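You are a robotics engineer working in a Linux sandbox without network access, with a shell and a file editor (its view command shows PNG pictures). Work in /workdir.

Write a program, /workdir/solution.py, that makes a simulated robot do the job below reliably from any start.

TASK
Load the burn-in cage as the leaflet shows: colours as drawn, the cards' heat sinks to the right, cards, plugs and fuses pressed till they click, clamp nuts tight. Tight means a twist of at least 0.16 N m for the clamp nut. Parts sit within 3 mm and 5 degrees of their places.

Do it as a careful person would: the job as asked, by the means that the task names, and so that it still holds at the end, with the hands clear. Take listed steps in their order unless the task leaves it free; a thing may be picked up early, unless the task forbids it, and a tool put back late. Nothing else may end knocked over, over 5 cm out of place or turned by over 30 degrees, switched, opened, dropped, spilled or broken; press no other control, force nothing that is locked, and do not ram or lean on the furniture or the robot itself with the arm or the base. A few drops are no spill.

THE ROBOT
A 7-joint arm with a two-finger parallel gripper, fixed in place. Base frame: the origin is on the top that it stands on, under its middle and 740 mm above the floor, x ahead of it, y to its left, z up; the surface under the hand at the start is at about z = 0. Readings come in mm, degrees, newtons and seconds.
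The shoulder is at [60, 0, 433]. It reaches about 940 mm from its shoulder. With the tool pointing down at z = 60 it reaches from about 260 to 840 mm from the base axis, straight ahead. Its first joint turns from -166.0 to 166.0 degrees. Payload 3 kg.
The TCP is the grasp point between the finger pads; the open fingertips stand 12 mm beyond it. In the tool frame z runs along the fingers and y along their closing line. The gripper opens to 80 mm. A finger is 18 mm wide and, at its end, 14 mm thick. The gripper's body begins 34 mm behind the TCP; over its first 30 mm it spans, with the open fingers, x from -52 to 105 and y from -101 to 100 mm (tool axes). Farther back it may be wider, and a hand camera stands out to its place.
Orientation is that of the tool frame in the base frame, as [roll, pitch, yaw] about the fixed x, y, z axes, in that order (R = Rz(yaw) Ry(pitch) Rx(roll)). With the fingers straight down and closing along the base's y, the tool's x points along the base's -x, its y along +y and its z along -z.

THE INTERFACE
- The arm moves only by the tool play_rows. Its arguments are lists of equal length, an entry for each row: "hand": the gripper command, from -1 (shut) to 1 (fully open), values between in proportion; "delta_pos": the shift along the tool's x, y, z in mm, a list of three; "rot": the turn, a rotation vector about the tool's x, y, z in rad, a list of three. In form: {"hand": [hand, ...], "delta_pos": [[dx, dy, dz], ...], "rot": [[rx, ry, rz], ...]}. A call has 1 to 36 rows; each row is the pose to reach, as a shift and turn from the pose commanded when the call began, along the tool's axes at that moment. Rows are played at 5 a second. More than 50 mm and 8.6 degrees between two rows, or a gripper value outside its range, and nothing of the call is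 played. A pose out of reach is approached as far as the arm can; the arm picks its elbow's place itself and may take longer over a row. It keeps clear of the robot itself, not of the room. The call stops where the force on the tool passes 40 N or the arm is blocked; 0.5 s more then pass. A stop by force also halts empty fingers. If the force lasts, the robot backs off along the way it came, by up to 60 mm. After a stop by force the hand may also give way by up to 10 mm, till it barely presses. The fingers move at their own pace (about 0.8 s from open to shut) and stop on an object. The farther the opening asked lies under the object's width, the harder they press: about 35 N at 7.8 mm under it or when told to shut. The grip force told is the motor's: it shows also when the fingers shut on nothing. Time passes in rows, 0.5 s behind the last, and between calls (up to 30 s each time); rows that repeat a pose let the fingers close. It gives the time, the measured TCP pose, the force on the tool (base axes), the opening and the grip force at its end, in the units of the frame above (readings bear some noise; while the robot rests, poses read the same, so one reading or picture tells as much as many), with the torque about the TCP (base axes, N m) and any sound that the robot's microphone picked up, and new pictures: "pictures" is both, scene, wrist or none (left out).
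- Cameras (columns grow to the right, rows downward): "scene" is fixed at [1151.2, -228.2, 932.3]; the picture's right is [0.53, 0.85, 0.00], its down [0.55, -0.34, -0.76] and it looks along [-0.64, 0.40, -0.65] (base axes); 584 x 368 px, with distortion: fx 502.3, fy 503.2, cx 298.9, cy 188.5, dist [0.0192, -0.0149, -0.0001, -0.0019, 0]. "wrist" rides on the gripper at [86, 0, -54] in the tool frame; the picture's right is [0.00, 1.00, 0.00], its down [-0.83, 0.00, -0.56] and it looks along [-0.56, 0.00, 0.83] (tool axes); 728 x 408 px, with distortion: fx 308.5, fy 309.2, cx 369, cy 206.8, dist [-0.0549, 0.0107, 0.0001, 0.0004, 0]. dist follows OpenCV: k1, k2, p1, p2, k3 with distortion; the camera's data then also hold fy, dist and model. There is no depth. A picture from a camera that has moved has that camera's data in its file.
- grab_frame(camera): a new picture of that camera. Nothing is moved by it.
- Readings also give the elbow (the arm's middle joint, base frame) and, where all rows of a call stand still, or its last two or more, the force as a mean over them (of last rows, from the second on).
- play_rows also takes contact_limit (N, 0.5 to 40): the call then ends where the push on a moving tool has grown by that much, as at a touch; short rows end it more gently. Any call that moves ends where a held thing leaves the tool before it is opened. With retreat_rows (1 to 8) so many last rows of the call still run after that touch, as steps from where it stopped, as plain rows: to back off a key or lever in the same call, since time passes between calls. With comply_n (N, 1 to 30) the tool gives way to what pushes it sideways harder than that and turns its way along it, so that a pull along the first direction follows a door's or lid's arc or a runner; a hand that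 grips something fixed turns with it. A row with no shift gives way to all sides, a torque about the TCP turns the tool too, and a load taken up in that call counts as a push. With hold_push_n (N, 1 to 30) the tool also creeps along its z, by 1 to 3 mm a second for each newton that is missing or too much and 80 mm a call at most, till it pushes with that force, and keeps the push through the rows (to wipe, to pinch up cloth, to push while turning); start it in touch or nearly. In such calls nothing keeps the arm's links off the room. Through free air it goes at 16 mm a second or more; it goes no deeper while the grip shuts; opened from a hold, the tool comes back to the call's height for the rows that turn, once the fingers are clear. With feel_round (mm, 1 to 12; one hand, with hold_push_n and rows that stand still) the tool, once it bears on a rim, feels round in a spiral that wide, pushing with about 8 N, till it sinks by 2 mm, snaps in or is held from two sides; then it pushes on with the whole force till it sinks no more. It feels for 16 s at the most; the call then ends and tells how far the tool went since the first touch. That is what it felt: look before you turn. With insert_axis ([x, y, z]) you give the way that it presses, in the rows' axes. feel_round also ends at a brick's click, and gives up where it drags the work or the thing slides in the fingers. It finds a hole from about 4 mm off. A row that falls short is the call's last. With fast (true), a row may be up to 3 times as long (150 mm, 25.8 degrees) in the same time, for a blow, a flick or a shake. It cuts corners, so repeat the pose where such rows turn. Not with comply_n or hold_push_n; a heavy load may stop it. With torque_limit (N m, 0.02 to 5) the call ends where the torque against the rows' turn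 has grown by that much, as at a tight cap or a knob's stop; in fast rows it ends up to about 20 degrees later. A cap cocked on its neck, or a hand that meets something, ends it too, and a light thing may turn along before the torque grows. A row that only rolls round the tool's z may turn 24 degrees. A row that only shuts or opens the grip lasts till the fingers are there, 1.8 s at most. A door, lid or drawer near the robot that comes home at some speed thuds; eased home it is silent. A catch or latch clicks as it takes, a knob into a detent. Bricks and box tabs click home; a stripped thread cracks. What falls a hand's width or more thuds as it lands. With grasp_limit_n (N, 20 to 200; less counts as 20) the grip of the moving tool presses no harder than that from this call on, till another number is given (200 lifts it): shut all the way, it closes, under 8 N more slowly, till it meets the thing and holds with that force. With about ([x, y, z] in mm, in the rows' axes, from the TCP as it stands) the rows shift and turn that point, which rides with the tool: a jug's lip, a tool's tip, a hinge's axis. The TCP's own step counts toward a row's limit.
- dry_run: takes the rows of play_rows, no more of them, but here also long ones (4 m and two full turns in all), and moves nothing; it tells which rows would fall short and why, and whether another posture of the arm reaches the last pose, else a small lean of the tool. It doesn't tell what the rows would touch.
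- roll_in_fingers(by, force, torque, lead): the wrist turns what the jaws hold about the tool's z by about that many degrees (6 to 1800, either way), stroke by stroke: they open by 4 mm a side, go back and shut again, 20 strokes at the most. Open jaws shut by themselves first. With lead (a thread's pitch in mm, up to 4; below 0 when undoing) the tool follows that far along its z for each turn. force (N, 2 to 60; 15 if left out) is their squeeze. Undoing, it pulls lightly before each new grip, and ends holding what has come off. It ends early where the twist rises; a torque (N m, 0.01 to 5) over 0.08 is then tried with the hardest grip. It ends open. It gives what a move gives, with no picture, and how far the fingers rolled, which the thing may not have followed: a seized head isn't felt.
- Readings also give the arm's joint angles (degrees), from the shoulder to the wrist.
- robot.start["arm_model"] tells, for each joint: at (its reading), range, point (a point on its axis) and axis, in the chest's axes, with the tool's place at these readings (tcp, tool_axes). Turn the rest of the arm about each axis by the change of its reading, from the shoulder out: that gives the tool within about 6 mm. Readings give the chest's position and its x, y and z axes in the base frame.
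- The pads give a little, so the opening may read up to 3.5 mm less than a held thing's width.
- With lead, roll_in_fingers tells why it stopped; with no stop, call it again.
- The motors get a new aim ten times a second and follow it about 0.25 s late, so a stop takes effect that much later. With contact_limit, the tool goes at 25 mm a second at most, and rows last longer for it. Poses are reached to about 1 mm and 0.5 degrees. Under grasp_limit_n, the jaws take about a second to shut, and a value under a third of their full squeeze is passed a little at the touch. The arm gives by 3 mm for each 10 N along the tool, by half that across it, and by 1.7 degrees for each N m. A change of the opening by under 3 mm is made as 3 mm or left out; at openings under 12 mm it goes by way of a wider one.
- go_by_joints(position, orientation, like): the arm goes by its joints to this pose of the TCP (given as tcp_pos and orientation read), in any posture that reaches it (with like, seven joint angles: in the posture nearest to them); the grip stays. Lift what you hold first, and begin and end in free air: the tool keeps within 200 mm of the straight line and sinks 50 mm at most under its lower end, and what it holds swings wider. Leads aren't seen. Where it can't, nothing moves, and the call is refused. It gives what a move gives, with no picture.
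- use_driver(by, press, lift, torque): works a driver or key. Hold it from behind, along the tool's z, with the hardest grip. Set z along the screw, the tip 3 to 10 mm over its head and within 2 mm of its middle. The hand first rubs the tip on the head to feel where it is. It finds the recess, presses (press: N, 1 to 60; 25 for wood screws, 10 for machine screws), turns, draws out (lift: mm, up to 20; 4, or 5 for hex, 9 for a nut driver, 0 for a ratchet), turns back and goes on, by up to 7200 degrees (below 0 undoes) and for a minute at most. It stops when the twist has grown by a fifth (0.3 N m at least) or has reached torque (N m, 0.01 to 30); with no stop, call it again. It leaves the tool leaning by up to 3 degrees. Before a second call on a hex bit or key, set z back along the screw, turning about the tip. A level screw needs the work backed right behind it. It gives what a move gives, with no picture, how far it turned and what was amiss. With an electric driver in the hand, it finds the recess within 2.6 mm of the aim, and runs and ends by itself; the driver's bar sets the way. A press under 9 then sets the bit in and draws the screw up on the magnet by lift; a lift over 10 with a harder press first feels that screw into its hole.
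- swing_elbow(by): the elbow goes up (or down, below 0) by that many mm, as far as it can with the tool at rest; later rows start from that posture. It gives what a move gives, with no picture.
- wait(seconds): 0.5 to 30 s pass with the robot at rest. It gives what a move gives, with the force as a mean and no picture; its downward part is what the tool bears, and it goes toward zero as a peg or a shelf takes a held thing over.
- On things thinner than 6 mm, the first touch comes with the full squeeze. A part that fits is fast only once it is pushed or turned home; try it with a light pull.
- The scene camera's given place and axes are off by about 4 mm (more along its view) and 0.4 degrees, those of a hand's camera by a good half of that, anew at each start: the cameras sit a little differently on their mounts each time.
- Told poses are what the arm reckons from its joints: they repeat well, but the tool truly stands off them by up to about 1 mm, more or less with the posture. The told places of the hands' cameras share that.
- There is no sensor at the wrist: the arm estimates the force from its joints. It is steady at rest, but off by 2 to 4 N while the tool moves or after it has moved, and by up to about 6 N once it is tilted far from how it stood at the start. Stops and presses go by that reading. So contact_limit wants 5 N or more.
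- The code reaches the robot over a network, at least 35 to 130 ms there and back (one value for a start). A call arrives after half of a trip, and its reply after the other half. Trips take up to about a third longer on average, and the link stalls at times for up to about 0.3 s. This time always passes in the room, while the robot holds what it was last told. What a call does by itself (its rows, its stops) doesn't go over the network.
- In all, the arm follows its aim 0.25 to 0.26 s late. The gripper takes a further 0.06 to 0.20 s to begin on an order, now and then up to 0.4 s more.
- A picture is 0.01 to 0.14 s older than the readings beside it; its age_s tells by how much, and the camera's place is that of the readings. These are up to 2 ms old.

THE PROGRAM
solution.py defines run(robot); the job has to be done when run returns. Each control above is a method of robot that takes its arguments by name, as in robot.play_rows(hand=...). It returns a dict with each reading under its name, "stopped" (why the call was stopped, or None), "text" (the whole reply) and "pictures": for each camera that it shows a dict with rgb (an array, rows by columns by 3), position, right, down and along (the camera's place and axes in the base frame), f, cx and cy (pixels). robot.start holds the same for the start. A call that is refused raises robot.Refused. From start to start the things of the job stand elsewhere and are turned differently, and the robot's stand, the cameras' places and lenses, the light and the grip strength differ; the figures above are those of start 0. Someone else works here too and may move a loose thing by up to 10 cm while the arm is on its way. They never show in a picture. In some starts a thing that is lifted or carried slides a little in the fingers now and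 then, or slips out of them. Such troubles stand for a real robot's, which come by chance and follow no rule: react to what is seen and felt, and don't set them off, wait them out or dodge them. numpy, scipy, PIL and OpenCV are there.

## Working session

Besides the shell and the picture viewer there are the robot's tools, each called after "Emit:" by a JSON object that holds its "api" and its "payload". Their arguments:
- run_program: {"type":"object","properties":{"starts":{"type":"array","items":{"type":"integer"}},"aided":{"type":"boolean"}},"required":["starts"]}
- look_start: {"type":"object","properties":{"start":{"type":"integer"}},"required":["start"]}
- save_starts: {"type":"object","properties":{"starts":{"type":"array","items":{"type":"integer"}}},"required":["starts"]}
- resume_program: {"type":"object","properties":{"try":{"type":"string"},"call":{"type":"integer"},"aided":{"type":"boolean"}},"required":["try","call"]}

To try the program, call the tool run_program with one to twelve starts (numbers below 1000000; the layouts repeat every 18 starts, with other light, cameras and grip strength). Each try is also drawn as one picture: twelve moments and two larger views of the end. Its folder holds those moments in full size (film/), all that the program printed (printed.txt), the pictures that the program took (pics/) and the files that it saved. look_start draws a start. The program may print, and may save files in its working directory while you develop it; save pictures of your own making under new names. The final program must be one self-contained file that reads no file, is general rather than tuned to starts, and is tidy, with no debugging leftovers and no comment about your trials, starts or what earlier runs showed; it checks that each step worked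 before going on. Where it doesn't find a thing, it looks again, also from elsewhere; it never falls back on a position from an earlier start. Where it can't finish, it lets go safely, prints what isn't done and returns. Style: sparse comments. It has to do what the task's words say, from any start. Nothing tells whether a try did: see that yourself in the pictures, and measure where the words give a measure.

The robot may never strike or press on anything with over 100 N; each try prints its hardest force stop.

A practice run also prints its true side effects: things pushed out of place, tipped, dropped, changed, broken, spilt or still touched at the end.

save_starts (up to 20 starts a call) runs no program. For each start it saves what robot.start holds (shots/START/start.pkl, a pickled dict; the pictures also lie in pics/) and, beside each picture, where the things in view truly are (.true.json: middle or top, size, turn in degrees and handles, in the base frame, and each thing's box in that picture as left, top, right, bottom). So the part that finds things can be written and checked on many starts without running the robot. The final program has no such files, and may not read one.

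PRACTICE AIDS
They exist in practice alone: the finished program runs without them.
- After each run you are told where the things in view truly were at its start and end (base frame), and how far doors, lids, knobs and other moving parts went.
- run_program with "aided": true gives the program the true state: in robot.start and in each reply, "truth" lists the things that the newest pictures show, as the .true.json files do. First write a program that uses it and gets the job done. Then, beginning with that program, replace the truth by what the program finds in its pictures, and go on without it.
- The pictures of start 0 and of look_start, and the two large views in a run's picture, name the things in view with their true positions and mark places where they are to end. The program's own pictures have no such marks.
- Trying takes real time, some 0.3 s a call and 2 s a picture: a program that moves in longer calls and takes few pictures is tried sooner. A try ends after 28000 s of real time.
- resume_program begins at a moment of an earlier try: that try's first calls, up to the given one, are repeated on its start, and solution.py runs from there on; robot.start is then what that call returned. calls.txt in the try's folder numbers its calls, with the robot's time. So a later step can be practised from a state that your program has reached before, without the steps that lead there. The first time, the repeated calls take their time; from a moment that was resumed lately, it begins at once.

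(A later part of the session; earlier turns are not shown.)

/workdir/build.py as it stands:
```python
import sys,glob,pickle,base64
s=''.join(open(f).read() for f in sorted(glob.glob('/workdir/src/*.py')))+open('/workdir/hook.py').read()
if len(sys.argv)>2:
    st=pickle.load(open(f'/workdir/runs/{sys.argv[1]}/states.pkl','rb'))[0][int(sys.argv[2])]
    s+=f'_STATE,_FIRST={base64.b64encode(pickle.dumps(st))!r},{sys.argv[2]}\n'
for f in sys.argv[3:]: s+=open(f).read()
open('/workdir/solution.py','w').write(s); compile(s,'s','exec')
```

```bash
cd /workdir && cat src/a_geometry.py src/c_body.py src/d_kit.py
```

```text
"""Loads the burn-in cage as its leaflet shows: guides, cards, plugs, fuses, bar, nuts.

Lengths are in mm, angles in degrees. Poses are 4 x 4 matrices. The kit frame lies on the
table under the middle of the cage's board: x to the right, y toward the leaflet, z up.
"""
import collections
import contextlib
import copy
import functools
import itertools

import cv2
import numpy as np
from scipy.ndimage import gaussian_filter, maximum_filter
from scipy.spatial.transform import Rotation

X, Y, Z = np.eye(3)


# ---------------------------------------------------------------- poses

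def shift(x=0.0, y=0.0, z=0.0):
    T = np.eye(4)
    T[:3, 3] = x, y, z
    return T


def twist(vector):
    """A turn given as a rotation vector in degrees."""
    T = np.eye(4)
    T[:3, :3] = cv2.Rodrigues(np.radians(np.asarray(vector, float)))[0]
    return T


def turn(axis, degrees):
    return twist(axis * degrees)


def nudge(six):
    return shift(*six[:3]) @ twist(six[3:6])


def inverse(T):
    out = np.eye(4)
    out[:3, :3] = T[:3, :3].T
    out[:3, 3] = -T[:3, :3].T @ T[:3, 3]
    return out


def apply(T, points):
    return np.asarray(points, float) @ T[:3, :3].T + T[:3, 3]


def rotation_of(T):
    return np.degrees(Rotation.from_matrix(T[:3, :3]).as_rotvec())


def heading(vector):
    return float(np.degrees(np.arctan2(vector[1], vector[0])))


def wrap(angle, period=360.0):
    return (angle + period / 2) % period - period / 2


def unit(v):
    return v / (np.linalg.norm(v, axis=-1, keepdims=True) + 1e-12)


def norm(v):
    return float(np.linalg.norm(v))


def gap(A, B):
    """Distance and angle between two poses."""
    return norm(A[:3, 3] - B[:3, 3]), norm(rotation_of(inverse(A) @ B))


def blend(A, B, t):
    T = A @ twist(rotation_of(inverse(A) @ B) * t)
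    T[:3, 3] = A[:3, 3] + (B[:3, 3] - A[:3, 3]) * t
    return T


def tool_pose(reading):
    T = shift(*reading["tcp_pos"])
    T[:3, :3] = Rotation.from_euler("xyz", reading["orientation"], degrees=True).as_matrix()
    return T


def up(height, pose):
    return shift(z=height) @ pose


def backed(height, tool):
    """The tool drawn back on the steepest way that runs along its pads."""
    return shift(*unit(Z - tool[:3, 1] * tool[2, 1]) * height) @ tool


def hand_down(point, yaw, lean=0.0):
    """Fingers down, the camera looking toward yaw; a lean above 0 lowers the camera's side."""
    return shift(*point) @ turn(Z, yaw) @ turn(Y, 180.0 - lean)


# ---------------------------------------------------------------- the arm's kinematics and room

LINKS = [(0, 0, 0), (0, 0, -90), (0, 316, 90), (82.5, 0, 90), (-82.5, 384, -90), (0, 0, 90), (88, 0, 90)]
TOOL = shift(z=207.0) @ turn(Z, 135.0)
READ_SIGN = np.array([1, 1, 1, -1, 1, -1, 1])
READ_ZERO = np.array([0, 0, 0, 0, 0, 180, 45])
LEVERS = np.array([9.0, 9.0, 7.0, 7.0, 4.0, 4.0, 2.0])  # about how many mm the hand moves for a degree
LINK_BOXES = [(1, (-55, -194, -55), (55, 55, 115)), (2, (-55, -55, -121), (130, 105, 55)),
              (3, (-130, -55, -55), (55, 120, 105)), (4, (-55, -55, -265), (55, 75, -130)),
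              (4, (-50, 30, -150), (50, 128, 52)), (5, (-48, -51, -44), (132, 80, 56))]


def link_frames(joints):
    """The frames of the seven joints and of the tool, from the shoulder, for joint readings."""
    T, frames = np.eye(4), []
    for (a, d, alpha), q in zip(LINKS, np.radians(READ_ZERO + READ_SIGN * np.asarray(joints))):
        c, s, ca, sa = np.cos(q), np.sin(q), np.cos(np.radians(alpha)), np.sin(np.radians(alpha))
        T = T @ np.array([[c, -s, 0, a], [s * ca, c * ca, -sa, -sa * d], [s * sa, c * sa, ca, ca * d], [0, 0, 0, 1]])
        frames.append(T)
    return frames + [T @ TOOL]


def postures(tool, limits, step=1.0):
    """Joint readings that reach a tool pose given from the shoulder, swept over the last joint."""
    last = tool @ inverse(TOOL)
    q7 = np.radians(READ_ZERO[6] + np.arange(limits[6, 0], limits[6, 1], step))
    x6 = np.outer(np.cos(q7), last[:3, 0]) - np.outer(np.sin(q7), last[:3, 1])
    y6 = np.tile(-last[:3, 2], (len(q7), 1))
    z6 = np.cross(x6, y6)
    wrist = last[:3, 3] - 88 * x6
    upper, fore, span = np.hypot(316, 82.5), np.hypot(384, 82.5), np.linalg.norm(wrist, axis=1)
    found = []
    with np.errstate(invalid="ignore"):
        bend = np.arccos((upper ** 2 + fore ** 2 - span ** 2) / (2 * upper * fore))
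        q4 = np.arctan2(316, 82.5) + np.arctan2(384, 82.5) + bend - 2 * np.pi
        slant = np.arccos((fore ** 2 + span ** 2 - upper ** 2) / (2 * fore * span)) + np.arctan2(82.5, 384)
        wx, wy = np.sum(wrist * x6, 1), np.sum(wrist * y6, 1)
        for side in (1, -1):
            q6 = np.arctan2(wx, wy) + side * np.arccos(span * np.cos(slant) / np.hypot(wx, wy))
            z5 = np.sin(q6)[:, None] * x6 + np.cos(q6)[:, None] * y6
            x5 = np.cos(q6)[:, None] * x6 - np.sin(q6)[:, None] * y6
            x4 = unit(z5 * np.sum(wrist * z5, 1)[:, None] - wrist)
            z4 = np.cross(x4, z5)
            q5 = np.arctan2(-np.sum(x5 * z4, 1), np.sum(x5 * x4, 1))
            z3 = np.sin(q4)[:, None] * x4 + np.cos(q4)[:, None] * z5
            x3 = np.cos(q4)[:, None] * x4 - np.sin(q4)[:, None] * z5
            for flip in (1, -1):
                q1, q2 = np.arctan2(flip * z3[:, 1], flip * z3[:, 0]), flip * np.arccos(z3[:, 2])
                z2 = np.c_[-np.sin(q1), np.cos(q1), 0 * q1]
                q3 = np.arctan2(np.sum(x3 * z2, 1), np.sum(x3 * np.cross(z2, z3), 1))
                found.append(np.degrees(np.c_[q1, q2, q3, q4, q5, q6, q7]))
        joints = (np.vstack(found) - READ_ZERO) * READ_SIGN
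        joints[:, 5] = wrap(joints[:, 5])
        return joints[np.all((joints >= limits[:, 0]) & (joints <= limits[:, 1]), 1)]


def box(low, high, pose=np.eye(4)):
    """A box as its pose with the half sizes in the last row."""
    low, high = np.array(low, float), np.array(high, float)
    B = pose @ shift(*(low + high) / 2)
    B[3, :3] = np.abs(high - low) / 2
    return B


def corners_of(B):
    return apply(B, np.array(list(itertools.product((-1, 1), repeat=3))) * B[3, :3])


def carry(T, boxes):
    boxes = np.array(boxes, float).reshape(-1, 4, 4)
    out = boxes.copy()
    out[:, :3] = T[:3, :3] @ boxes[:, :3]
    out[:, :3, 3] += T[:3, 3]
    return out


def clearance(first, second, each=False):
    """The least distance between two sets of boxes by separating axes, in all or to each of the second."""
    if not len(first) or not len(second):
        return 999.0
    A, B = first[:, None], second[None]
    R = np.swapaxes(A[..., :3, :3], -1, -2) @ B[..., :3, :3]
    t = np.einsum("...ji,...j->...i", A[..., :3, :3], B[..., :3, 3] - A[..., :3, 3])
    a, b = np.broadcast_arrays(A[..., 3, :3], B[..., 3, :3])
    S = np.abs(R)
    along_a = np.abs(t) - a - np.einsum("...ij,...j->...i", S, b)
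    along_b = np.abs(np.einsum("...ij,...i->...j", R, t)) - b - np.einsum("...ij,...i->...j", S, a)
    apart = np.maximum(along_a.max(-1), along_b.max(-1))
    near = apart < 40
    if near.any():
        R, S, t, a, b = R[near], S[near], t[near], a[near], b[near]
        p, q = [1, 2, 0], [2, 0, 1]
        across = (np.abs(t[:, q, None] * R[:, p] - t[:, p, None] * R[:, q])
                  - a[:, p, None] * S[:, q] - a[:, q, None] * S[:, p]
                  - b[:, None, p] * S[:, :, q] - b[:, None, q] * S[:, :, p])
        across = np.where(S < 0.999, across / np.sqrt(np.maximum(1 - R * R, 1e-4)), -999)
        apart[near] = np.maximum(apart[near], across.max((1, 2)))
    return apart.min(0) if each else float(apart.min())


def finger_boxes(opening):
    h = opening / 2
    parts = [((-9, h, -7), (9, h + 14, 10)), ((-7, h, 10), (7, h + 14, 12)),
             ((-10, h + 8, -15), (10, h + 21, -7)), ((-11, h + 12, -35), (11, h + 27, -15))]
    return np.array([box(np.multiply(low, (1, s, 1)), np.multiply(high, (1, s, 1))) for low, high in parts for s in (1, -1)])


HAND_BOXES = np.array([
    box((-19, -101, -44), (19, 101, -34)), box((-23, -103, -70), (23, 103, -44)), box((-29, -103, -118), (29, 103, -70)),
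    box((-53, -17, -84), (-23, 17, -45)), box((-14, -14, -14), (14, 14, 14), shift(95, 0, -67) @ turn(Y, -34)),
    box((25, -7, -103), (85, 7, -70)), box((-46, -96, -165), (46, 96, -115))])


def arm_boxes(frames):
    return np.array([box(low, high, frames[k]) for k, low, high in LINK_BOXES])




# ---------------------------------------------------------------- the kit

SLOTS = 32.0 * (np.arange(6) - 2.5)
MAT, BOARD_EDGE = (-390.0, 390.0, -110.0, 190.0), (-123.0, 123.0, -93.0, 93.0)
MAT_Z, BOARD_Z, SOCKET_Z, PIN_Z, STUD_Z = 8.0, 32.4, 41.3, 53.0, 131.0
CARD_Y, PLUG_Y, FUSE_Y, GUIDE_YS = 37.0, -40.0, -75.0, (-5.0, 79.0)
FUSE_XS, POST_XS = (-45.3, 45.3), (-108.0, 108.0)

BOARD = Shape().add(rectangle(0, 0, 123, 93), MAT_Z, 31).add(rectangle(0, 0, 120, 90), 30, BOARD_Z, "green")
for _x in SLOTS:
    BOARD.add(rectangle(_x, PLUG_Y, 10.4, 14.4), BOARD_Z, SOCKET_Z, "dark", "dark")
    BOARD.add(rectangle(_x, CARD_Y, 4.5, 26.9), BOARD_Z, SOCKET_Z, "dark", "dark")
for _x in POST_XS:
    BOARD.add(circle(_x, CARD_Y, 6.5, 6), BOARD_Z, STUD_Z)

GROUND_BOXES = np.array([box((-1500, -1500, -100), (1500, 1500, 0)), box((MAT[0], MAT[2], -1), (MAT[1], MAT[3], MAT_Z))])
CAGE_BOXES = np.array(
    [box((-124, -94, 0), (124, 94, BOARD_Z)), box((-91, -55, 0), (91, -25, SOCKET_Z)), box((-85, 10, 0), (85, 64, SOCKET_Z))]
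    + [box((x + 11.5 * s, FUSE_Y - 8, 0), (x + 22 * s, FUSE_Y + 8, SOCKET_Z)) for x in FUSE_XS for s in (1, -1)]
    + [box((x - 7, CARD_Y - 7, 0), (x + 7, CARD_Y + 7, 114)) for x in POST_XS]
    + [box((x - 3, CARD_Y - 3, 0), (x + 3, CARD_Y + 3, STUD_Z)) for x in POST_XS]
    + [box((x - 3, y - 3, 0), (x + 3, y + 3, PIN_Z)) for x in (-104, 104) for y in GUIDE_YS])

# The robot's plate and the pole on it, and its foot and column, in the base frame.
STAND_BOXES = np.array([box((-208, -128, 60), (153, 223, 101)), box((-198, 120, 100), (-110, 210, 125)),
                        box((-186, 133, 100), (-122, 197, 1100)), box((-125, -125, 0), (125, 125, 60))])
TRUNK_BOXES = np.array([box((-100, -100, 100), (135, 100, 240)), box((-10, -75, 240), (130, 75, 490))])


def inside(points, window):
    """How far points lie inside a window (x0, x1, y0, y1)."""
    x, y = points[..., 0], points[..., 1]
    return np.minimum(np.minimum(x - window[0], window[1] - x), np.minimum(y - window[2], window[3] - y))


def ground(points, blur=0.1):
    return MAT_Z * ramp(inside(points, MAT), -blur, blur) + (BOARD_Z - MAT_Z) * ramp(inside(points, BOARD_EDGE), -blur, blur)


def leaflet_boxes(sheet, half_width=215.0, front=3.0):
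    """The leaflet on its stand; the sheet's frame has x along its foot and y up its face."""
    return np.array([box((-half_width, 0, -150), (half_width, 302, front), sheet)])


def holder_boxes(part):
    """The pins that a guide is kept on, or the posts and the rail that hold a card in the rack."""
    holders = {"guide": [((x - 3, -3, -25), (x + 3, 3, -4)) for x in (-104, 104)],
               "card": [((-6, 36 * s, -42), (6, 47 * s, -4)) for s in (1, -1)] + [((-4, -36, -42), (4, 36, -28))]}
    return [box(low, high, part.pose) for low, high in holders.get(part.kind.name, [])]


def rest(height, axis=X, angle=0):
    """A part's pose over the point of the ground under its middle."""
    return shift(z=height) @ turn(axis, angle)


class Grip:
    """A way to hold a part: the tool's pose in the part's frame and the width between the pads.

    final: fit to set the part in. settled: what the grip becomes if the closing pads turn the part.
    """

    def __init__(self, pose, width, cost, final):
        self.pose, self.width, self.cost, self.final, self.settled = pose, width, cost, final, self


def pinch(tips, closing, along, width, cost, final):
    """The two grips with the fingertips at a point; they differ in the side that the camera is on."""
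    poses = [shift(*tips - 12 * along) for _ in range(2)]
    for pose, side in zip(poses, (1, -1)):
        pose[:3, :3] = np.c_[np.cross(side * closing, along), side * closing, along]
    return [Grip(pose, width, cost, final) for pose in poses]


def grips(point, closing, width, down, leans, depth, cost=0.0, final=True):
    """Grips whose pads cover a point, with the fingertips that much deeper along down."""
    both = [pinch(np.add(point, down * depth), closing, apply(turn(closing, lean), down), width, cost, final) for lean in leans]
    return [pair[side] for side in (0, 1) for pair in both]


def both_ways(*angles):
    return [0] + [sign * angle for angle in angles for sign in (1, -1)]


class Kind:
    """A sort of part, told in its own frame, which has the kit's axes when the part is seated.

    rests: how it is kept. lays: how it may be set down to be gripped anew. holds: the places
    (point, closing line, width, depth) by which it is taken when it lies askew. same: turns
    that change nothing. flips: turns that only the marks (tint, least value, points) tell. clear: its height
    over the seat when it is just clear of the cage. proud: that height when it is set in but not
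    yet pressed or screwed home. releases: the heights at which it may be let go.
    """

    def __init__(self, name, shape, boxes, rests, grips, holds, lays=None, same=(), flips=(), marks=None,
                 clear=0.0, proud=0.0, releases=(0,), colour=None):
        self.name, self.shape, self.colour, self.label = name, shape, colour, f"{colour} {name}" if colour else name
        self.boxes = np.array([box(*corners) for corners in boxes])
        self.rests, self.lays, self.grips, self.holds = rests, lays or rests, grips, holds
        self.same, self.flips, self.marks = [np.eye(4), *same], [np.eye(4), *flips], marks
        self.clear, self.proud, self.releases = clear, proud, releases
        self.clicks = name in ("card", "plug", "fuse")
        self.entered = proud + min(2.0 if self.clicks else 4.5, (clear - proud) / 3)

    def span(self, direction):
        return float(np.ptp(self.shape.corners @ direction))


class Part:
    def __init__(self, kind, pose, score=1.0, views=()):
        self.kind, self.pose, self.score, self.views = kind, pose, score, list(views)
        self.home = self.seated = False

    @property
    def askew(self):
        return levelled(self.kind, self.pose) is None

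    @property
    def upright(self):
        return self.pose[2, 2] > 0.99 and not self.askew

    @property
    def top(self):
        return self.blocker[1][:, 2].max()

    @property
    def blocker(self):
        return self.kind.shape, apply(self.pose, self.kind.shape.corners)

    @property
    def boxes(self):
        return carry(self.pose, self.kind.boxes)


def guide_kind():
    shape = Shape().add(rectangle(0, 0, 112, 6), -25, 25, ("any", "light"), ("any", "white"))
    for x in (-104, 104):
        shape.add(circle(x, 0, 3), 24, 25, "hole", solid=False)
    for x in SLOTS:
        shape.add(rectangle(x, 3.6, 3.5, 2.4), 24, 25, "hole", solid=False)
    ways = grips((0, 0, 19), Y, 12, -Z, both_ways(10, 20), 8) + grips((0, 0, 20), Y, 12, -Z, both_ways(10, 20), 4.5, 1)
    ways += grips((0, 0, 19), Y, 12, -Z, (30, -30), 7, 4)
    for side in (Y, -Y):
        ways += grips((0, 0, 0), Z, 50, side, (30, -30, 36, -36), 0.5, 4, False)
    body = (-112, -6, -25), (112, 6, 25)
    ways = [grip for grip in ways if clearance(carry(grip.pose, HAND_BOXES), box(*body)[None]) > 7]
    holds = [((x, 0, 19), Y, 12, 6) for x in both_ways(25, 50)] + [((x, y, 0), Z, 50, 1.5) for x in both_ways(40) for y in both_ways(3.5)]
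    marks = [(x + dx, y, 25.2) for x in SLOTS for dx in (-2, 2) for y in (2.5, 4.5)]
    marks += [(x + dx, 6.2, z) for x in SLOTS for dx, z in ((0, -10), (0, 10), (-2.2, 24), (2.2, 24))]
    flat, on_end = [rest(6, X, angle) for angle in (90, -90)], [rest(112, Y, angle) for angle in (90, -90)]
    return Kind("guide", shape, [body], [rest(25), flat[0]], ways, holds, [rest(25), *flat, *on_end],
                flips=[turn(axis, 180) for axis in (X, Y, Z)], marks=("light", 0.15, marks), clear=21)


def card_kind(colour):
    shape = Shape().add(rectangle(0, 0, 6, 20), 24, 40, colour, colour, rounding=1.5)
    shape.add(rectangle(0, 0, 0.8, 40), -32, 30, None, "any").add(rectangle(0, 0, 0.8, 24), -40, -32)
    shape.add(rectangle(4.4, -8, 3.6, 12), -18, 10, "metal", "metal", "metal", solid=False)
    boxes = [((-6, -20, 24), (6, 20, 40)), ((-1, -40, -32), (1, 40, 30)), ((-1, -24, -40), (1, 24, -32)), ((0, -22, -22), (9, 28, 12))]
    ways = grips((0, 0, 33), X, 12, -Z, both_ways(12), 6) + grips((0, 0, 36), Y, 40, -Z, both_ways(12, 22, 32, 42), 4.5, 3)
    ways += grips((0, 0, 36), Y, 40, -Z, (47, -47, 52, -52), 4, 3)
    for y in (0, -9, 9):
        ways += grips((0, y, 35), X, 12, -Z, both_ways(12, 22), 4, 0.5 + abs(y) / 9)
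    holds = [((0, y, 33), X, 12, 4) for y in (0, -14, 14)] + [((0, 0, z), Y, 40, depth) for z in (35, 40) for depth in (2, 4)]
    holds += [((0, y, z), X, 1.6, 5) for y in (-35, 36) for z in (-25, -8, 8, 25)] + [((0, y, -34), X, 1.6, 5) for y in (-20, 0, 20)]
    holds += [((x, y, 32), Z, 16, 1.2) for x in (-3.5, 3.5) for y in (0, -11, 11)]
    marks = "metal", 6, [(x, y, 10.2) for y in np.linspace(-19, 0, 8) for x in (5.5, 7.5)]
    return Kind("card", shape, boxes, [rest(42)], ways, holds, [rest(4, Y, -85.4), rest(9.5, Y, 94)],
                flips=[turn(Z, 180)], marks=marks, clear=40, proud=5.5, releases=(0, 12, 22), colour=colour)


def plug_kind(colour):
    shape = Shape().add(rectangle(0, 0, 8, 12), 5, 15, colour, colour, rounding=0.3)
    shape.add(rectangle(0, 0, 8, 12), -15, 5, None, "white", "white", rounding=0.3)
    ways = grips((0, 0, 11), X, 16, -Z, [0, 8, 14, 20, 26], 3.5) + grips((0, 0, 9), Y, 24, -Z, both_ways(18), 5, 0, False)
    ways += grips((2, 0, 0), Y, 24, -X, both_ways(20), 5, 0, False) + grips((2, 0, 0), Z, 30, -X, both_ways(20), 5, 0, False)
    ways += grips((6, 0, 0), Y, 24, -X, [0], 4, 2, False) + grips((6, 0, 0), Z, 30, -X, [0], 4, 2, False)
    ways += grips((3, 0, 8), Y, 24, -X, [-27, -33, -40, -46, -52], 4.5, 0, False)
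    ways += grips((0, 6, 8), X, 16, -Y, [0, 20, 33, 45, 52], 5, 0, False) + grips((0, 6, 0), Z, 30, -Y, [0], 5, 0, False)
    ways += grips((0, 0, -9), Y, 24, Z, [0, 30, 42, 52], 5, 0, False)
    holds = [((0, 0, z), axis, width, 3) for z in (0, -10, 10) for axis, width in ((X, 16), (Y, 24))] + [((0, 0, 0), Z, 30, 3)]
    return Kind("plug", shape, [((-8, -12, -15), (8, 12, 15))], [rest(15), rest(8, Y, 90), rest(12, X, 90)], ways, holds,
                same=[turn(Z, 180)], clear=7, proud=1.5, colour=colour)


def fuse_kind():
    shape = Shape().add(circle(0, 0, 4.9), -12, 12, None, "cream", pose=turn(Y, 90))
    for end in (turn(Y, 90), turn(Y, -90)):
        shape.add(circle(0, 0, 5.15), 12, 18.4, "any", "any", pose=end).add(circle(0, 0, 4.1), 18, 19, "hole", solid=False, pose=end)
    ways = grips((0, 0, 0), X, 38, -Z, [0], 1.5) + grips((0, 0, 0), Y, 10, -Z, [0], 2.6, 1)
    for x in (0, -8, 8, -14, 14):
        ways += grips((x, 0, 0), Y, 10, -Z, [0], 3.2, abs(x) / 8, False)[:1]
    same = [turn(X, roll) @ turn(Z, yaw) for roll in both_ways(12, 18, 23) for yaw in (0, 180)]
    holds = [((x, 0, 0), Y, 10, 2.5) for x in both_ways(3, 6, 10, 14)] + [((0, y, 0), X, 38, 1.5) for y in both_ways(3, 6)]
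    return Kind("fuse", shape, [((-19, -5.1, -5.1), (19, 5.1, 5.1))], [rest(5.15)], ways, holds,
                same=same[1:], clear=6.4, proud=3.4, releases=(3.4,))


def bar_kind():
    shape = Shape().add(rectangle(0, 0, 120, 9), -4, 4, "steel", rounding=0.6)
    for x in POST_XS:
        shape.add(circle(x, 0, 3.5), 3, 4, "hole", solid=False)
    ways = []
    for x in (0, -25, 25, -50, 50):
        ways += grips((x, 0, 0.5), Y, 18, -Z, both_ways(8) if x else [0], 3.3, abs(x) / 12)
    holds = [((x, 0, 0), Y, 18, 2.5) for x in both_ways(25, 50)]
    return Kind("bar", shape, [((-120, -9, -4), (120, 9, 4))], [rest(12), rest(4)], ways, holds, [rest(4)], [turn(Z, 180)], clear=16)


def nut_kind():
    shape = Shape().add(circle(0, 0, 12), -3, 7, "dark", "dark", "dark").add(circle(0, 0, 2.9), 6, 7, "hole", solid=False)
    shape.add(circle(0, 0, 6.5), -7, -3, None, "yellow", "yellow")
    flat = apply(turn(Z, 15), X)
    ways = grips((0, 0, 3), flat, 23.2, -Z, [0], 4.5)[:1] + grips((0, 0, 3), flat, 23.2, -Z, [15, 30], 4, 0, False)
    for lean, depth in ((45, 2), (90, 4), (147, -0.5), (180, 3)):
        along = apply(turn(flat, lean), -Z)
        ways += pinch(2 * Z + depth * along, flat, along, 23.2, 0, False)
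    rests = [rest(7), rest(11.6, X, 90) @ turn(Z, -15)]
    holds = [((0, 0, z), apply(turn(Z, angle), flat), 23.2, depth) for angle in range(0, 180, 30) for z, depth in ((2, 4), (4.5, 2))]
    boxes = [((-8.5, -8.5, -3), (8.5, 8.5, 7), turn(Z, angle)) for angle in (15, 45, 75)] + [((-6, -6, -7), (6, 6, -3))]
    marks = "yellow", 20, [(x, y, -7.2) for x, y in circle(0, 0, 4.7)]
    return Kind("nut", shape, boxes, rests, ways, holds, rests + [rest(7, X, 180)],
                same=[turn(Z, a) for a in range(30, 360, 30)], flips=[shift(z=4) @ turn(X, 180)], marks=marks, clear=8, proud=4.6)


GUIDE, FUSE, BAR, NUT = guide_kind(), fuse_kind(), bar_kind(), nut_kind()
CARDS, PLUGS = {c: card_kind(c) for c in COLOURS}, {c: plug_kind(c) for c in COLOURS}


def seats(card_colours, plug_colours):
    """The leaflet's steps in their order: a kind of part and its place."""
    steps = [(GUIDE, shift(0, y, 57.4) @ turn(Z, yaw)) for y, yaw in zip(GUIDE_YS, (0, 180))]
    steps += [(CARDS[c], shift(x, CARD_Y, 74)) for c, x in zip(card_colours, SLOTS)]
    steps += [(PLUGS[c], shift(x, PLUG_Y, 50.4)) for c, x in zip(plug_colours, SLOTS)]
    steps += [(FUSE, shift(x, FUSE_Y, 41)) for x in FUSE_XS]
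    return steps + [(BAR, shift(0, CARD_Y, 119))] + [(NUT, shift(x, CARD_Y, 130)) for x in POST_XS]
```

```bash
cd /workdir && cat src/e_arm.py; cat tr.sh nt.sh ed.py; ls runs | tail -30
```

```text
# ---------------------------------------------------------------- moving the arm

class Trouble(Exception):
    """A step did not work out."""


class Arm:
    """Moves the tool in the kit frame and keeps the hand and the links off known things."""

    def __init__(self, robot):
        self.robot, self.reading = robot, robot.start
        model = robot.start["arm_model"]
        self.limits = np.array(model["range"], float)
        self.shoulder_in_base = shift(*np.add(robot.start["chest position"], model["point"][0]))
        self.base, self.aim = np.eye(4), tool_pose(robot.start)
        self.mount = shift(86, 0, -54) @ twist((-26.8, -26.8, 87.1))
        self.width, self.gain, self.clicks = 80.0, 1.0, 0
        self.fixtures, self.parts, self.failures, self.refused = {}, [], [], []
        self.held, self.hold, self.held_width = None, None, 0.0

    def move_frame(self, origin):
        self.base, self.aim = inverse(origin) @ self.base, inverse(origin) @ self.aim

    @property
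    def pose(self):
        return self.base @ tool_pose(self.reading)

    @property
    def joints(self):
        return np.array(self.reading["joint angles"], float)

    @property
    def shoulder(self):
        return self.base @ self.shoulder_in_base

    @property
    def slipped(self):
        return bool(self.held) and self.width == 0 and self.reading["opening"] < max(self.held_width - 5, self.held_width / 3)

    def call(self, control, **arguments):
        self.reading = getattr(self.robot, control)(**arguments)
        sounds = " ".join(line for line in self.reading["text"].splitlines() if line.startswith("heard"))
        self.clicks += "snap" in sounds or "click" in sounds
        if self.slipped:
            raise Trouble(f"the {self.held.kind.label} slipped out of the fingers")
        return self.reading["stopped"]

    # -- what is free

    def obstacles(self, without=None):
        groups = [carry(self.base, STAND_BOXES), *self.fixtures.values()]
        groups += [p.boxes for p in self.parts if p is not without and p is not self.held]
        return np.concatenate(groups)

    def hand_boxes(self, tool):
        groups = [HAND_BOXES, finger_boxes(self.reading["opening"])]
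        if self.held:
            groups.append(carry(inverse(self.hold), self.held.kind.boxes))
        return carry(tool, np.concatenate(groups))

    def was_refused(self, joints):
        """Whether postures are like one that the robot would not take; the first and last joint hardly matter there."""
        near = np.zeros(np.shape(joints)[:-1], bool)
        for refused in self.refused:
            near |= np.all(np.abs(joints - refused) < (30, 15, 20, 4, 25, 15, 30), -1)
        return near

    def room_at(self, joints, obstacles):
        """The hand's and then the links' distance to each obstacle in a posture."""
        frames = [self.shoulder @ f for f in link_frames(joints)]
        obstacles = np.concatenate([obstacles, GROUND_BOXES])
        hand = clearance(self.hand_boxes(frames[-1]), np.concatenate([obstacles, carry(self.base, TRUNK_BOXES)]), each=True)
        return np.r_[hand, clearance(arm_boxes(frames), obstacles, each=True)]

    def posture(self, tool, near=None):
        """The best joint angles for a tool pose and how awkward they are, or None."""
        Q = postures(inverse(self.shoulder) @ tool, self.limits, 2.0)
        margins = np.minimum(Q - self.limits[:, 0], self.limits[:, 1] - Q)
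        margins[:, 3] = np.minimum(3 * margins[:, 3], Q[:, 3] - 35)
        keep = (margins.min(1) > 4) & (np.abs(Q[:, 2]) < 75) & ~self.was_refused(Q)
        if not keep.any():
            return None
        Q, margins = Q[keep], margins[keep]
        awkward = np.sum(np.clip(1 - margins / 20, 0, None) ** 2, 1) * 4 + (Q[:, 2] / 25) ** 2 + (Q[:, 4] / 90) ** 2
        best = np.argmin(awkward + (0 if near is None else np.sum(((Q - near) / 30) ** 2, 1)))
        return Q[best], float(awkward[best])

    def headroom(self, tool, joints, heights):
        """The greatest of these heights over a pose that the arm reaches without a wide swing, or the least."""
        for height in sorted(heights, reverse=True):
            found = self.posture(backed(height, tool), joints)
            if found and np.abs(found[0] - joints).max() < 20 + height / 4:
                break
        return height

    # -- straight moves

    def play(self, poses, **options):
        rows = [inverse(self.aim) @ p for p in poses]
        start = self.aim
        why = self.call(
            "play_rows", hand=[float(np.clip(self.width / 40 - 1, -1, 1))] * len(rows), delta_pos=[r[:3, 3].tolist() for r in rows],
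            rot=[np.radians(rotation_of(r)).tolist() for r in rows], **options)
        self.aim = poses[-1]
        way = poses[-1][:3, 3] - start[:3, 3]
        if why and "row's line" in why and norm(way) > 0.5:
            self.aim = blend(start, poses[-1], (self.pose[:3, 3] - start[:3, 3]) @ way / (way @ way))
        elif why or {"hold_push_n", "comply_n"} & set(options):
            self.aim = self.pose
        return not why

    def line(self, goal, step=25.0, rest=1, **options):
        """Goes straight to a pose; tells whether it got there without a stop."""
        distance, angle = gap(self.aim, goal)
        count = int(np.ceil(max(min(distance / step, 36 - rest), distance / 45, angle / 6, 1)))
        if count + rest > 36:
            return self.line(blend(self.aim, goal, 0.5), step, 0, **options) and self.line(goal, step, rest, **options)
        return self.play([blend(self.aim, goal, (k + 1) / count) for k in range(count)] + [goal] * rest, **options)

    def grip(self, width, **options):
        self.width = width
        self.play([self.aim], **options)
        return self.reading["opening"]

    # -- long moves

    def path_is_free(self, a, b, obstacles, margin):
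        ends = np.minimum(self.room_at(a, obstacles), self.room_at(b, obstacles))
        least = np.minimum(ends - 1, np.clip(ends.min() - 1, 10, margin))
        way = a + np.outer(np.linspace(0, 1, int(np.abs(b - a).max() / 3) + 3)[1:-1], b - a)
        return not self.was_refused(way[len(way) // 3:]).any() and all(
            np.all(self.room_at(q, obstacles) >= least) for q in way)

    def raised(self, joints, height):
        if not height:
            return joints
        tool = self.shoulder @ link_frames(joints)[-1]
        inward = unit((self.shoulder[:3, 3] - tool[:3, 3]) * (1, 1, 0))
        for sideways in (0, 0.3, -0.3, -0.6):
            found = self.posture(shift(*(Z + sideways * inward) * height) @ tool, joints)
            if found and np.abs(found[0] - joints).max() < 60:
                return found[0]
        return None

    def route(self, goal):
        """Postures that lead to the goal's, by way of higher ones where that is needed, or None."""
        start, obstacles = self.joints, self.obstacles()
        heights = sorted(itertools.product((0, 50, 110, 190, 280), repeat=2), key=sum)
        ups = {h: self.raised(start, h) for h in {pair[0] for pair in heights}}
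        downs = {h: self.raised(goal, h) for h in ups}
        for margin, (up, down) in itertools.product((25, 12), heights):
            if ups[up] is None or downs[down] is None:
                continue
            nodes = [start] + [ups[up]] * bool(up) + [downs[down]] * bool(down) + [goal]
            if all(self.room_at(q, obstacles).min() >= margin for q in nodes[1:-1]) and all(
                    self.path_is_free(a, b, obstacles, margin) for a, b in zip(nodes, nodes[1:])):
                return nodes
        return self.detour(start, goal, obstacles, 15) or self.detour(start, goal, obstacles, 7) or None

    def detour(self, start, goal, obstacles, margin):
        """Postures between two others, found by growing a random tree from each."""
        rng, ends = np.random.default_rng(0), [(q, self.room_at(q, obstacles) - 1) for q in (start, goal)]
        bounds = self.limits[:, 0] + 3, self.limits[:, 1] - 3

        def free_stretch(a, b):
            count = int(norm((b - a) * LEVERS) / 25) + 1
            for k in range(count):
                q = a + (b - a) * (k + 1) / count
                least = np.minimum(*(room + norm((q - end) * LEVERS) / 30 for end, room in ends)).clip(None, margin)
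                if np.any(self.room_at(q, obstacles) < least) or link_frames(q)[-1][2, 2] > 0.2:
                    return k / count
            return 1.0

        def grow(tree, target):
            branch = min(tree, key=lambda branch: norm((branch[-1] - target) * LEVERS))
            share = free_stretch(branch[-1], target)
            if share:
                tree.append(branch + [branch[-1] + (target - branch[-1]) * share])
            return share

        def length(nodes):
            return sum(norm((b - a) * LEVERS) for a, b in zip(nodes, nodes[1:]))

        def pulled_tight(nodes):
            for _ in range(150):
                if len(nodes) > 2:
                    k = rng.integers(1, len(nodes) - 1)
                    before, via, after = nodes[k - 1:k + 2]
                    moved = np.clip(via + ((before + after) / 2 - via) * rng.uniform(0, 0.7, 7), *bounds)
                    for piece in ([before, after], [before, moved, after])[rng.random() > 0.2:]:
                        if length(piece) < length([before, via, after]) and all(free_stretch(*pair) == 1 for pair in zip(piece, piece[1:])):
                            nodes = nodes[:k - 1] + piece + nodes[k + 2:]
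                            break
            return nodes

        trees, ways = ([[start]], [[goal]]), []
        for k in range(600):
            mine, other = trees[k % 2], trees[1 - k % 2]
            target = rng.normal(mine[rng.integers(len(mine))][-1], rng.choice((30, 70, 150)) / LEVERS)
            if not self.was_refused(target) and grow(mine, np.clip(target, *bounds)) and grow(other, mine[-1][-1]) == 1:
                ways.append(trees[0][-1][:-1] + trees[1][-1][::-1])
            if len(ways) == 5:
                break
        return ways and pulled_tight(min(ways, key=length))

    def swing(self, a, b, goal=None):
        """Moves by the joints, in pieces over which the tool goes almost straight; tells whether the robot agreed."""
        first, middle, last = (self.shoulder @ link_frames(q)[-1] for q in (a, (a + b) / 2, b))
        if norm(middle[:3, 3] - (first[:3, 3] + last[:3, 3]) / 2) < 20 and np.abs(b - a).max() < 120:
            aim = last if goal is None else goal
            T = inverse(self.base) @ aim
            angles = Rotation.from_matrix(T[:3, :3]).as_euler("xyz", degrees=True)
            try:
                why = self.call("go_by_joints", position=T[:3, 3].tolist(), orientation=angles.tolist(), like=b.tolist())
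            except self.robot.Refused:
                if np.abs(b - a).max() < 15:
                    self.refused.append(b)
                    return False
            else:
                self.aim = self.pose if why else aim
                if why:
                    raise Trouble("a move was stopped")
                return True
        return self.swing(a, (a + b) / 2) and self.swing((a + b) / 2, b, goal)

    def go(self, goal, near=None):
        """Goes to a pose by a free way; tells whether there was one."""
        for _ in range(4):
            found = self.posture(goal, near)
            nodes = found and self.route(found[0])
            if not nodes:
                break
            if all(self.swing(a, b, goal if b is nodes[-1] else None) for a, b in zip(nodes, nodes[1:])):
                return True
        return False

    def travel(self, goal, near):
        if not self.go(goal, near):
            raise Trouble("the arm found no free way")

    # -- pictures

    def look(self, goal=None, step=25.0):
        """Takes a picture, here or at the end of a straight move."""
        if not (self.play([self.aim], pictures="wrist") if goal is None else self.line(goal, step, 2, pictures="wrist")):
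            raise Trouble("a move was stopped")
        view = View(self.reading["pictures"]["wrist"], self.pose @ self.mount, self.pose, self.reading["opening"], self.gain)
        view.hide_box(carry(self.base, STAND_BOXES)[0])
        return view

    def look_at(self, point, distance, yaws=range(0, 360, 30), leans=(-30, -15, 0), square=0.0):
        """Points the hand's camera at a place from the handiest of these sides and takes a picture."""
        obstacles, options = self.obstacles(), []
        for yaw, (rank, lean) in itertools.product(yaws, enumerate(leans)):
            tool = hand_down((0, 0, 0), yaw, lean)
            tool = shift(*(point - apply(tool @ self.mount, distance * Z))) @ tool
            found = self.posture(tool)
            if found:
                options.append((found[1] + rank + np.abs(found[0] - self.joints).max() / 60 + square * abs(tool[1, 1]), tool, found[0]))
        options.sort(key=lambda option: option[0])
        for _, tool, joints in itertools.islice((option for option in options if self.room_at(option[2], obstacles).min() > 25), 2):
            if self.go(tool, joints):
                return self.look()
        return None
#!/bin/bash
# tr.sh run from to
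awk -v a=$2 -v b=$3 '/^[0-9]/{n=$1} n>=a && n<=b' runs/$1/trace.txt | sed "s/  */ /g; s/the force on the tool changed.*/touch/; s/{'pictures': 'wrist'}/pic/; s/'contact_limit'/cl/; s/ q \[[^]]*\]/${4:+&}/" | cut -c1-${W:-210}
#!/bin/bash
# nt.sh run from to [pattern]: notes with call numbers
awk -v a=$2 -v b=$3 '/^[0-9]/{n=$1} n>=a && n<=b && /^#/{print n, $0}' runs/$1/trace.txt | grep -E "${4:-.}" | sed "s/  */ /g; s/\[ /[/g; s/ # / /" | cut -c1-${W:-150}
def sub(f,a,b,n=1):
    f=f if '/' in f or f.endswith('hook.py') else __import__('glob').glob(f'/workdir/src/{f}*.py')[0]
    s=open(f).read(); assert s.count(a)>=1,(f,a); open(f,'w').write(s.replace(a,b,n))
def between(f,a,b,new):
    f=__import__('glob').glob(f'/workdir/src/{f}*.py')[0]
    s=open(f).read(); i=s.index(a); j=len(s) if b is None else s.index(b,i+1); open(f,'w').write(s[:i]+new+s[j:])
020_start180
020_start183
020_start185
020_start186
020_start187
020_start188
020_start190
020_start192
020_start193
020_start195
020_start196
020_start197
021_start198
021_start199
021_start204
021_start205
021_start207
021_start212
021_start213
021_start214
021_start215
022_start218
022_start219
022_start220
022_start221
022_start222
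022_start224
022_start226
022_start227
022_start233
```

```bash
cd /workdir && python3 build.py && python3 lint.py | grep -v "^unused [a-z0-9_]* in"; W=170 ./nt.sh 022_start226 0 9999 "fuse|press|TROUBLE" | tail -70
```

```text
undefined self in top
unused globals ['PIN_Z', 'plug_kind', 'card_kind']
unused attrs []
554 set in fuse [0.92 -0.09 3.6 ]
556 press way [45, -75, 58] yaw-90 lean0/0 w0+0 c0.0
559 press 10 4.7 0
560 press 22 4.7 0
561 press 35 4.4 0
562 press way [39, -75, 58] yaw-90 lean0/0 w0+0 c0.0
565 press 10 4.0 0
566 press 22 3.3 0
567 press 35 3.4 0
568 press way [51, -75, 58] yaw-90 lean0/0 w0+0 c0.0
571 press 10 4.9 0
572 press 22 4.8 0
573 press 35 4.6 0
574 TROUBLE the fuse did not click home
580 sits fuse [-0.33 -0.06 3.92] [-0.02 -0.04 -0.44] 0.84
602 move fuse 4 [45, -75, 56] yaw-90 lean-0/-0 w38+10 c1.5 [45, -75, 55] yaw-90 lean-0/0 w38+10 c2.0
605 sight fuse [45.4 -75.39 44.37] [0.71 5.93] 0.87
606 sight fuse [45.42 -75.31 44.16] [0.22 3.37] 0.84
612 hold fuse [-0.03 2.18] -0.2 0.54
613 hold fuse [0.02 0.03] 0.0 0.49
615 set in fuse [0.34 0.35 4.22]
617 press way [45, -75, 58] yaw-90 lean0/0 w0+0 c0.0
620 press 10 4.9 0
621 press 22 4.7 0
622 press 35 4.6 0
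623 press way [39, -75, 58] yaw-90 lean0/0 w0+0 c0.0
626 press 10 4.4 0
627 press 22 3.4 0
628 press 35 3.3 0
629 press way [51, -75, 58] yaw-90 lean0/0 w0+0 c0.0
632 press 10 5.0 0
633 press 22 4.9 0
634 press 35 4.6 0
635 TROUBLE the fuse did not click home
641 sits fuse [0.19 -0.14 3.54] [-0.01 0.07 -0.26] 0.86
663 move fuse 5 [46, -75, 55] yaw-90 lean-0/0 w38+10 c2.5 [45, -75, 55] yaw-90 lean-0/0 w38+10 c2.0
666 sight fuse [45.98 -75.42 44.22] [0.54 6.67] 0.87
666 move fuse 7 [45, -75, 55] yaw-89 lean0/-7 w38+10 c5.2 [45, -75, 55] yaw-90 lean-0/0 w38+10 c2.0
668 sight fuse [45.98 -75.39 44.39] [0.17 2.04] 0.89
669 sight fuse [45.87 -75.34 44.01] [0.4 0.42] 0.85
675 hold fuse [0. 1.39] 0.1 0.64
676 hold fuse [-0.05 -0.04] -0.0 0.59
678 set in fuse [0.55 -0.15 4.19]
680 press way [45, -75, 58] yaw-90 lean0/0 w0+0 c0.0
683 press 10 4.6 0
684 press 22 4.5 0
685 press 35 4.4 0
686 press way [39, -75, 58] yaw-90 lean0/0 w0+0 c0.1
689 press 10 4.2 0
690 press 22 3.7 0
691 press 35 3.5 0
692 press way [51, -75, 58] yaw-90 lean0/0 w0+0 c0.0
695 press 10 5.0 0
696 press 22 4.8 0
697 press 35 4.8 0
698 TROUBLE the fuse did not click home
704 sits fuse [0.44 -0.11 3.86] [-0. -0. -0.09] 0.84
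726 move fuse 4 [46, -75, 56] yaw-90 lean-0/-0 w38+5 c1.6 [45, -75, 55] yaw-90 lean-0/0 w38+10 c2.0
729 sight fuse [46.05 -75.27 44.35] [0.69 6.09] 0.89
729 move fuse 7 [45, -75, 55] yaw-89 lean0/-6 w38+10 c5.2 [45, -75, 55] yaw-90 lean-0/0 w38+10 c2.0
731 sight fuse [46.11 -75.26 43.72] [0.63 2.33] 0.81
732 sight fuse [46.08 -75.28 43.79] [0.08 0.65] 0.86
738 hold fuse [0. 1.47] 0.0 0.62
739 hold fuse [-0.1 -0.09] -0.0 0.56
741 set in fuse [0.39 0.41 3.31]
743 press way [45, -75, 58] yaw-90 lean0/0 w0+0 c0.0
746 press 10 4.5 0
747 press 22 4.3 0
748 press 35 0.0 1
750 sits fuse [-0.11 -0.23 -0.01] [-0. -0.07 -0.02] 0.86
```

```bash
cd /workdir && W=260 ./tr.sh 022_start226 550 578; echo; W=260 ./tr.sh 022_start226 738 752
```

```text
550 go_b t1120 [ 45. -74.2 113.7] F [ 1. 0. -1.] o 36.9 stops so far: 2, the hardest at 40 N
551 play t1121 [ 45. -74.2 113.8] F [ 1. 0. -1.] o 36.9 pic stops so far: 2, the hardest at 40 N
 T cartridge fuse [ 45.5 -74. 102. ] 0 105
# hold fuse [-0.15 -0.13] -0.0 0.55
# board [-0.74 -0.28 0.15] -0.07 0.96
552 play t1123 [ 45.1 -74.8 71.3] F [-0. 0. -1.] o 36.9 pic stops so far: 2, the hardest at 40 N
 T cartridge fuse [ 45.5 -75. 60. ] 0 106
# hold fuse [-0.18 -0.17] -0.0 0.64
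# board [-0.66 -0.23 0.23] -0.08 0.92
553 play t1124 [ 44.9 -75.1 63. ] F [ 1. 0. -1.] o 36.9 stops so far: 2, the hardest at 40 N
554 play t1126 [ 45.9 -75.1 56.1] F [-0. -0. -1.] o 36.9 {cl: 7} stops so far: 2, the hardest at 40 N; stopped in row 7: touch
# set in fuse [ 0.92 -0.09 3.6 ]
555 play t1128 [ 45.8 -75.1 56. ] F [-1. -0. -1.] o 47.7 stops so far: 2, the hardest at 40 N
556 play t1129 [ 45.4 -75.3 84.2] F [ 0. -0. -2.] o 47.7 stops so far: 2, the hardest at 40 N
# press way [45, -75, 58] yaw-90 lean0/0 w0+0 c0.0
557 play t1131 [ 45.3 -75.4 84.2] F [ 0. 0. -2.] o 0.0 stops so far: 2, the hardest at 40 N
558 play t1132 [ 45.9 -74.9 71.4] F [ 0. 0. -1.] o 0.0 stops so far: 2, the hardest at 40 N
559 play t1135 [ 46.1 -74.9 62.8] F [ 1. 1. -0.] o 0.0 {cl: 10} stops so far: 2, the hardest at 40 N; stopped in row 10: touch
# press 10 4.7 0
560 play t1137 [ 46.3 -74.8 62.8] F [1. 1. 1.] o 0.0 {cl: 22} stops so far: 2, the hardest at 40 N; stopped in row 7: touch
# press 22 4.7 0
561 play t1140 [ 46.8 -74.9 62.5] F [-1. -1. 5.] o 0.0 {cl: 35} stops so far: 2, the hardest at 40 N; stopped in row 10: touch
# press 35 4.4 0
562 play t1141 [ 45.1 -74.7 96.7] F [ 0. 1. -2.] o 0.0 stops so far: 2, the hardest at 40 N
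# press way [39, -75, 58] yaw-90 lean0/0 w0+0 c0.0
563 play t1143 [ 45.3 -74.6 96.5] F [ 0. 0. -2.] o 0.0 stops so far: 2, the hardest at 40 N
564 play t1144 [ 40. -74.6 70.7] F [-0. 1. -0.] o 0.0 stops so far: 2, the hardest at 40 N
565 play t1146 [ 40.7 -74.2 62.1] F [-0. 0. 0.] o 0.0 {cl: 10} stops so far: 2, the hardest at 40 N; stopped in row 8: touch
# press 10 4.0 0
566 play t1148 [ 39.9 -74.4 61.4] F [-1. -0. 2.] o 0.0 {cl: 22} stops so far: 2, the hardest at 40 N; stopped in row 7: touch
# press 22 3.3 0
567 play t1151 [ 40.2 -74.6 61.5] F [-2. -2. 6.] o 0.0 {cl: 35} stops so far: 2, the hardest at 40 N; stopped in row 10: touch
# press 35 3.4 0
568 play t1153 [ 39.5 -75.1 95. ] F [ 1. 0. -1.] o 0.0 stops so far: 2, the hardest at 40 N
# press way [51, -75, 58] yaw-90 lean0/0 w0+0 c0.0
569 play t1154 [ 39.6 -75.1 94.9] F [ 0. 0. -1.] o 0.0 stops so far: 2, the hardest at 40 N
570 play t1155 [ 52.2 -74.6 71.1] F [-0. -0. -0.] o 0.0 stops so far: 2, the hardest at 40 N
571 play t1158 [ 52.7 -74.6 63. ] F [-0. 1. 1.] o 0.0 {cl: 10} stops so far: 2, the hardest at 40 N; stopped in row 10: touch
# press 10 4.9 0
572 play t1160 [ 52.4 -74.5 62.9] F [-1. 0. 1.] o 0.0 {cl: 22} stops so far: 2, the hardest at 40 N; stopped in row 7: touch
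# press 22 4.8 0
573 play t1163 [ 52.8 -74.5 62.7] F [-2. -0. 5.] o 0.0 {cl: 35} stops so far: 2, the hardest at 40 N; stopped in row 11: touch
# press 35 4.6 0
574 play t1164 [ 51.1 -74.3 96.1] F [-1. 0. -1.] o 0.0 stops so far: 2, the hardest at 40 N
# TROUBLE the fuse did not click home
575 play t1167 [ 47.4 -74.3 186.2] F [ 1. 0. -2.] o 0.0 stops so far: 2, the hardest at 40 N
576 play t1168 [ 47.3 -74.4 186.1] F [ 0. 0. -1.] o 79.7 stops so far: 2, the hardest at 40 N
577 go_b t1170 [ 46. -44.2 181.1] F [-0. -0. -0.] o 79.7 stops so far: 2, the hardest at 40 N
578 play t1171 [ 45.8 -44.3 181. ] F [-0. -0. -0.] o 79.7 pic stops so far: 2, the hardest at 40 N
 T red load plug [ 48.4 -40. 50. ] 0 0

738 play t1465 [ 45.6 -74.6 112.7] F [ 0. 0. -0.] o 36.6 pic stops so far: 3, the hardest at 40 N
 T cartridge fuse [ 45.5 -75. 101. ] 1 104
# hold fuse [0. 1.47] 0.0 0.62
# board [-0.48 -0.11 0.23] -0.1 0.96
739 play t1467 [ 44.7 -75.3 71.8] F [ 0. -0. -1.] o 36.6 pic stops so far: 3, the hardest at 40 N
 T cartridge fuse [ 45.5 -75. 60. ] 1 104
# hold fuse [-0.1 -0.09] -0.0 0.56
# board [-0.83 -0.4 0.43] -0.15 0.89
740 play t1469 [ 44.5 -75.5 63.5] F [ 1. 1. -0.] o 36.6 stops so far: 3, the hardest at 40 N
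741 play t1471 [ 45.2 -75.3 56.5] F [0. 0. 0.] o 36.6 {cl: 7} stops so far: 3, the hardest at 40 N; stopped in row 7: touch
# set in fuse [0.39 0.41 3.31]
742 play t1472 [ 45.2 -75.3 56.4] F [ 0. 1. -0.] o 47.7 stops so far: 3, the hardest at 40 N
743 play t1474 [ 45.1 -75.5 84.4] F [ 0. -0. -2.] o 47.7 stops so far: 3, the hardest at 40 N
# press way [45, -75, 58] yaw-90 lean0/0 w0+0 c0.0
744 play t1476 [ 45.1 -75.6 84.5] F [ 0. -0. -3.] o 0.0 stops so far: 3, the hardest at 40 N
745 play t1477 [ 45.8 -74.9 71.6] F [-0. 0. -1.] o 0.0 stops so far: 3, the hardest at 40 N
746 play t1479 [ 45.9 -75.1 62.6] F [-0. 1. 0.] o 0.0 {cl: 10} stops so far: 3, the hardest at 40 N; stopped in row 10: touch
# press 10 4.5 0
747 play t1481 [ 46.1 -75. 62.4] F [-0. 0. -1.] o 0.0 {cl: 22} stops so far: 3, the hardest at 40 N; stopped in row 7: touch
# press 22 4.3 0
748 play t1485 [ 47. -74. 58.1] F [-0. 1. 1.] o 0.0 {cl: 35} heard: snap; stops so far: 3, the hardest at 40 N; stopped in row 13: touch
# press 35 0.0 1
749 play t1486 [ 45.9 -75. 92.7] F [-1. 0. -1.] o 0.0 stops so far: 3, the hardest at 40 N
750 play t1488 [ 45.3 -75.1 137.2] F [-0. -0. -2.] o 0.0 pic stops so far: 3, the hardest at 40 N
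 T red load plug [ 48.4 -40. 50. ] 0 0
# sits fuse [-0.11 -0.23 -0.01] [-0. -0.07 -0.02] 0.86
# CHECKPOINT 750 step 16
# move bar 1 [260, 70, 29] yaw180 lean0/0 w18+10 c0.0 [0, 37, 128] yaw-0 lean-0/0 w18+10 c0.5
751 go_b t1490 [ 44.9 -75.1 187.1] F [ 0. 0. -1.] o 0.0 stops so far: 3, the hardest at 40 N
752 go_b t1492 [167.5 6.1 155.1] F [ 0. -0. -2.] o 0.0 stops so far: 3, the hardest at 40 N
```

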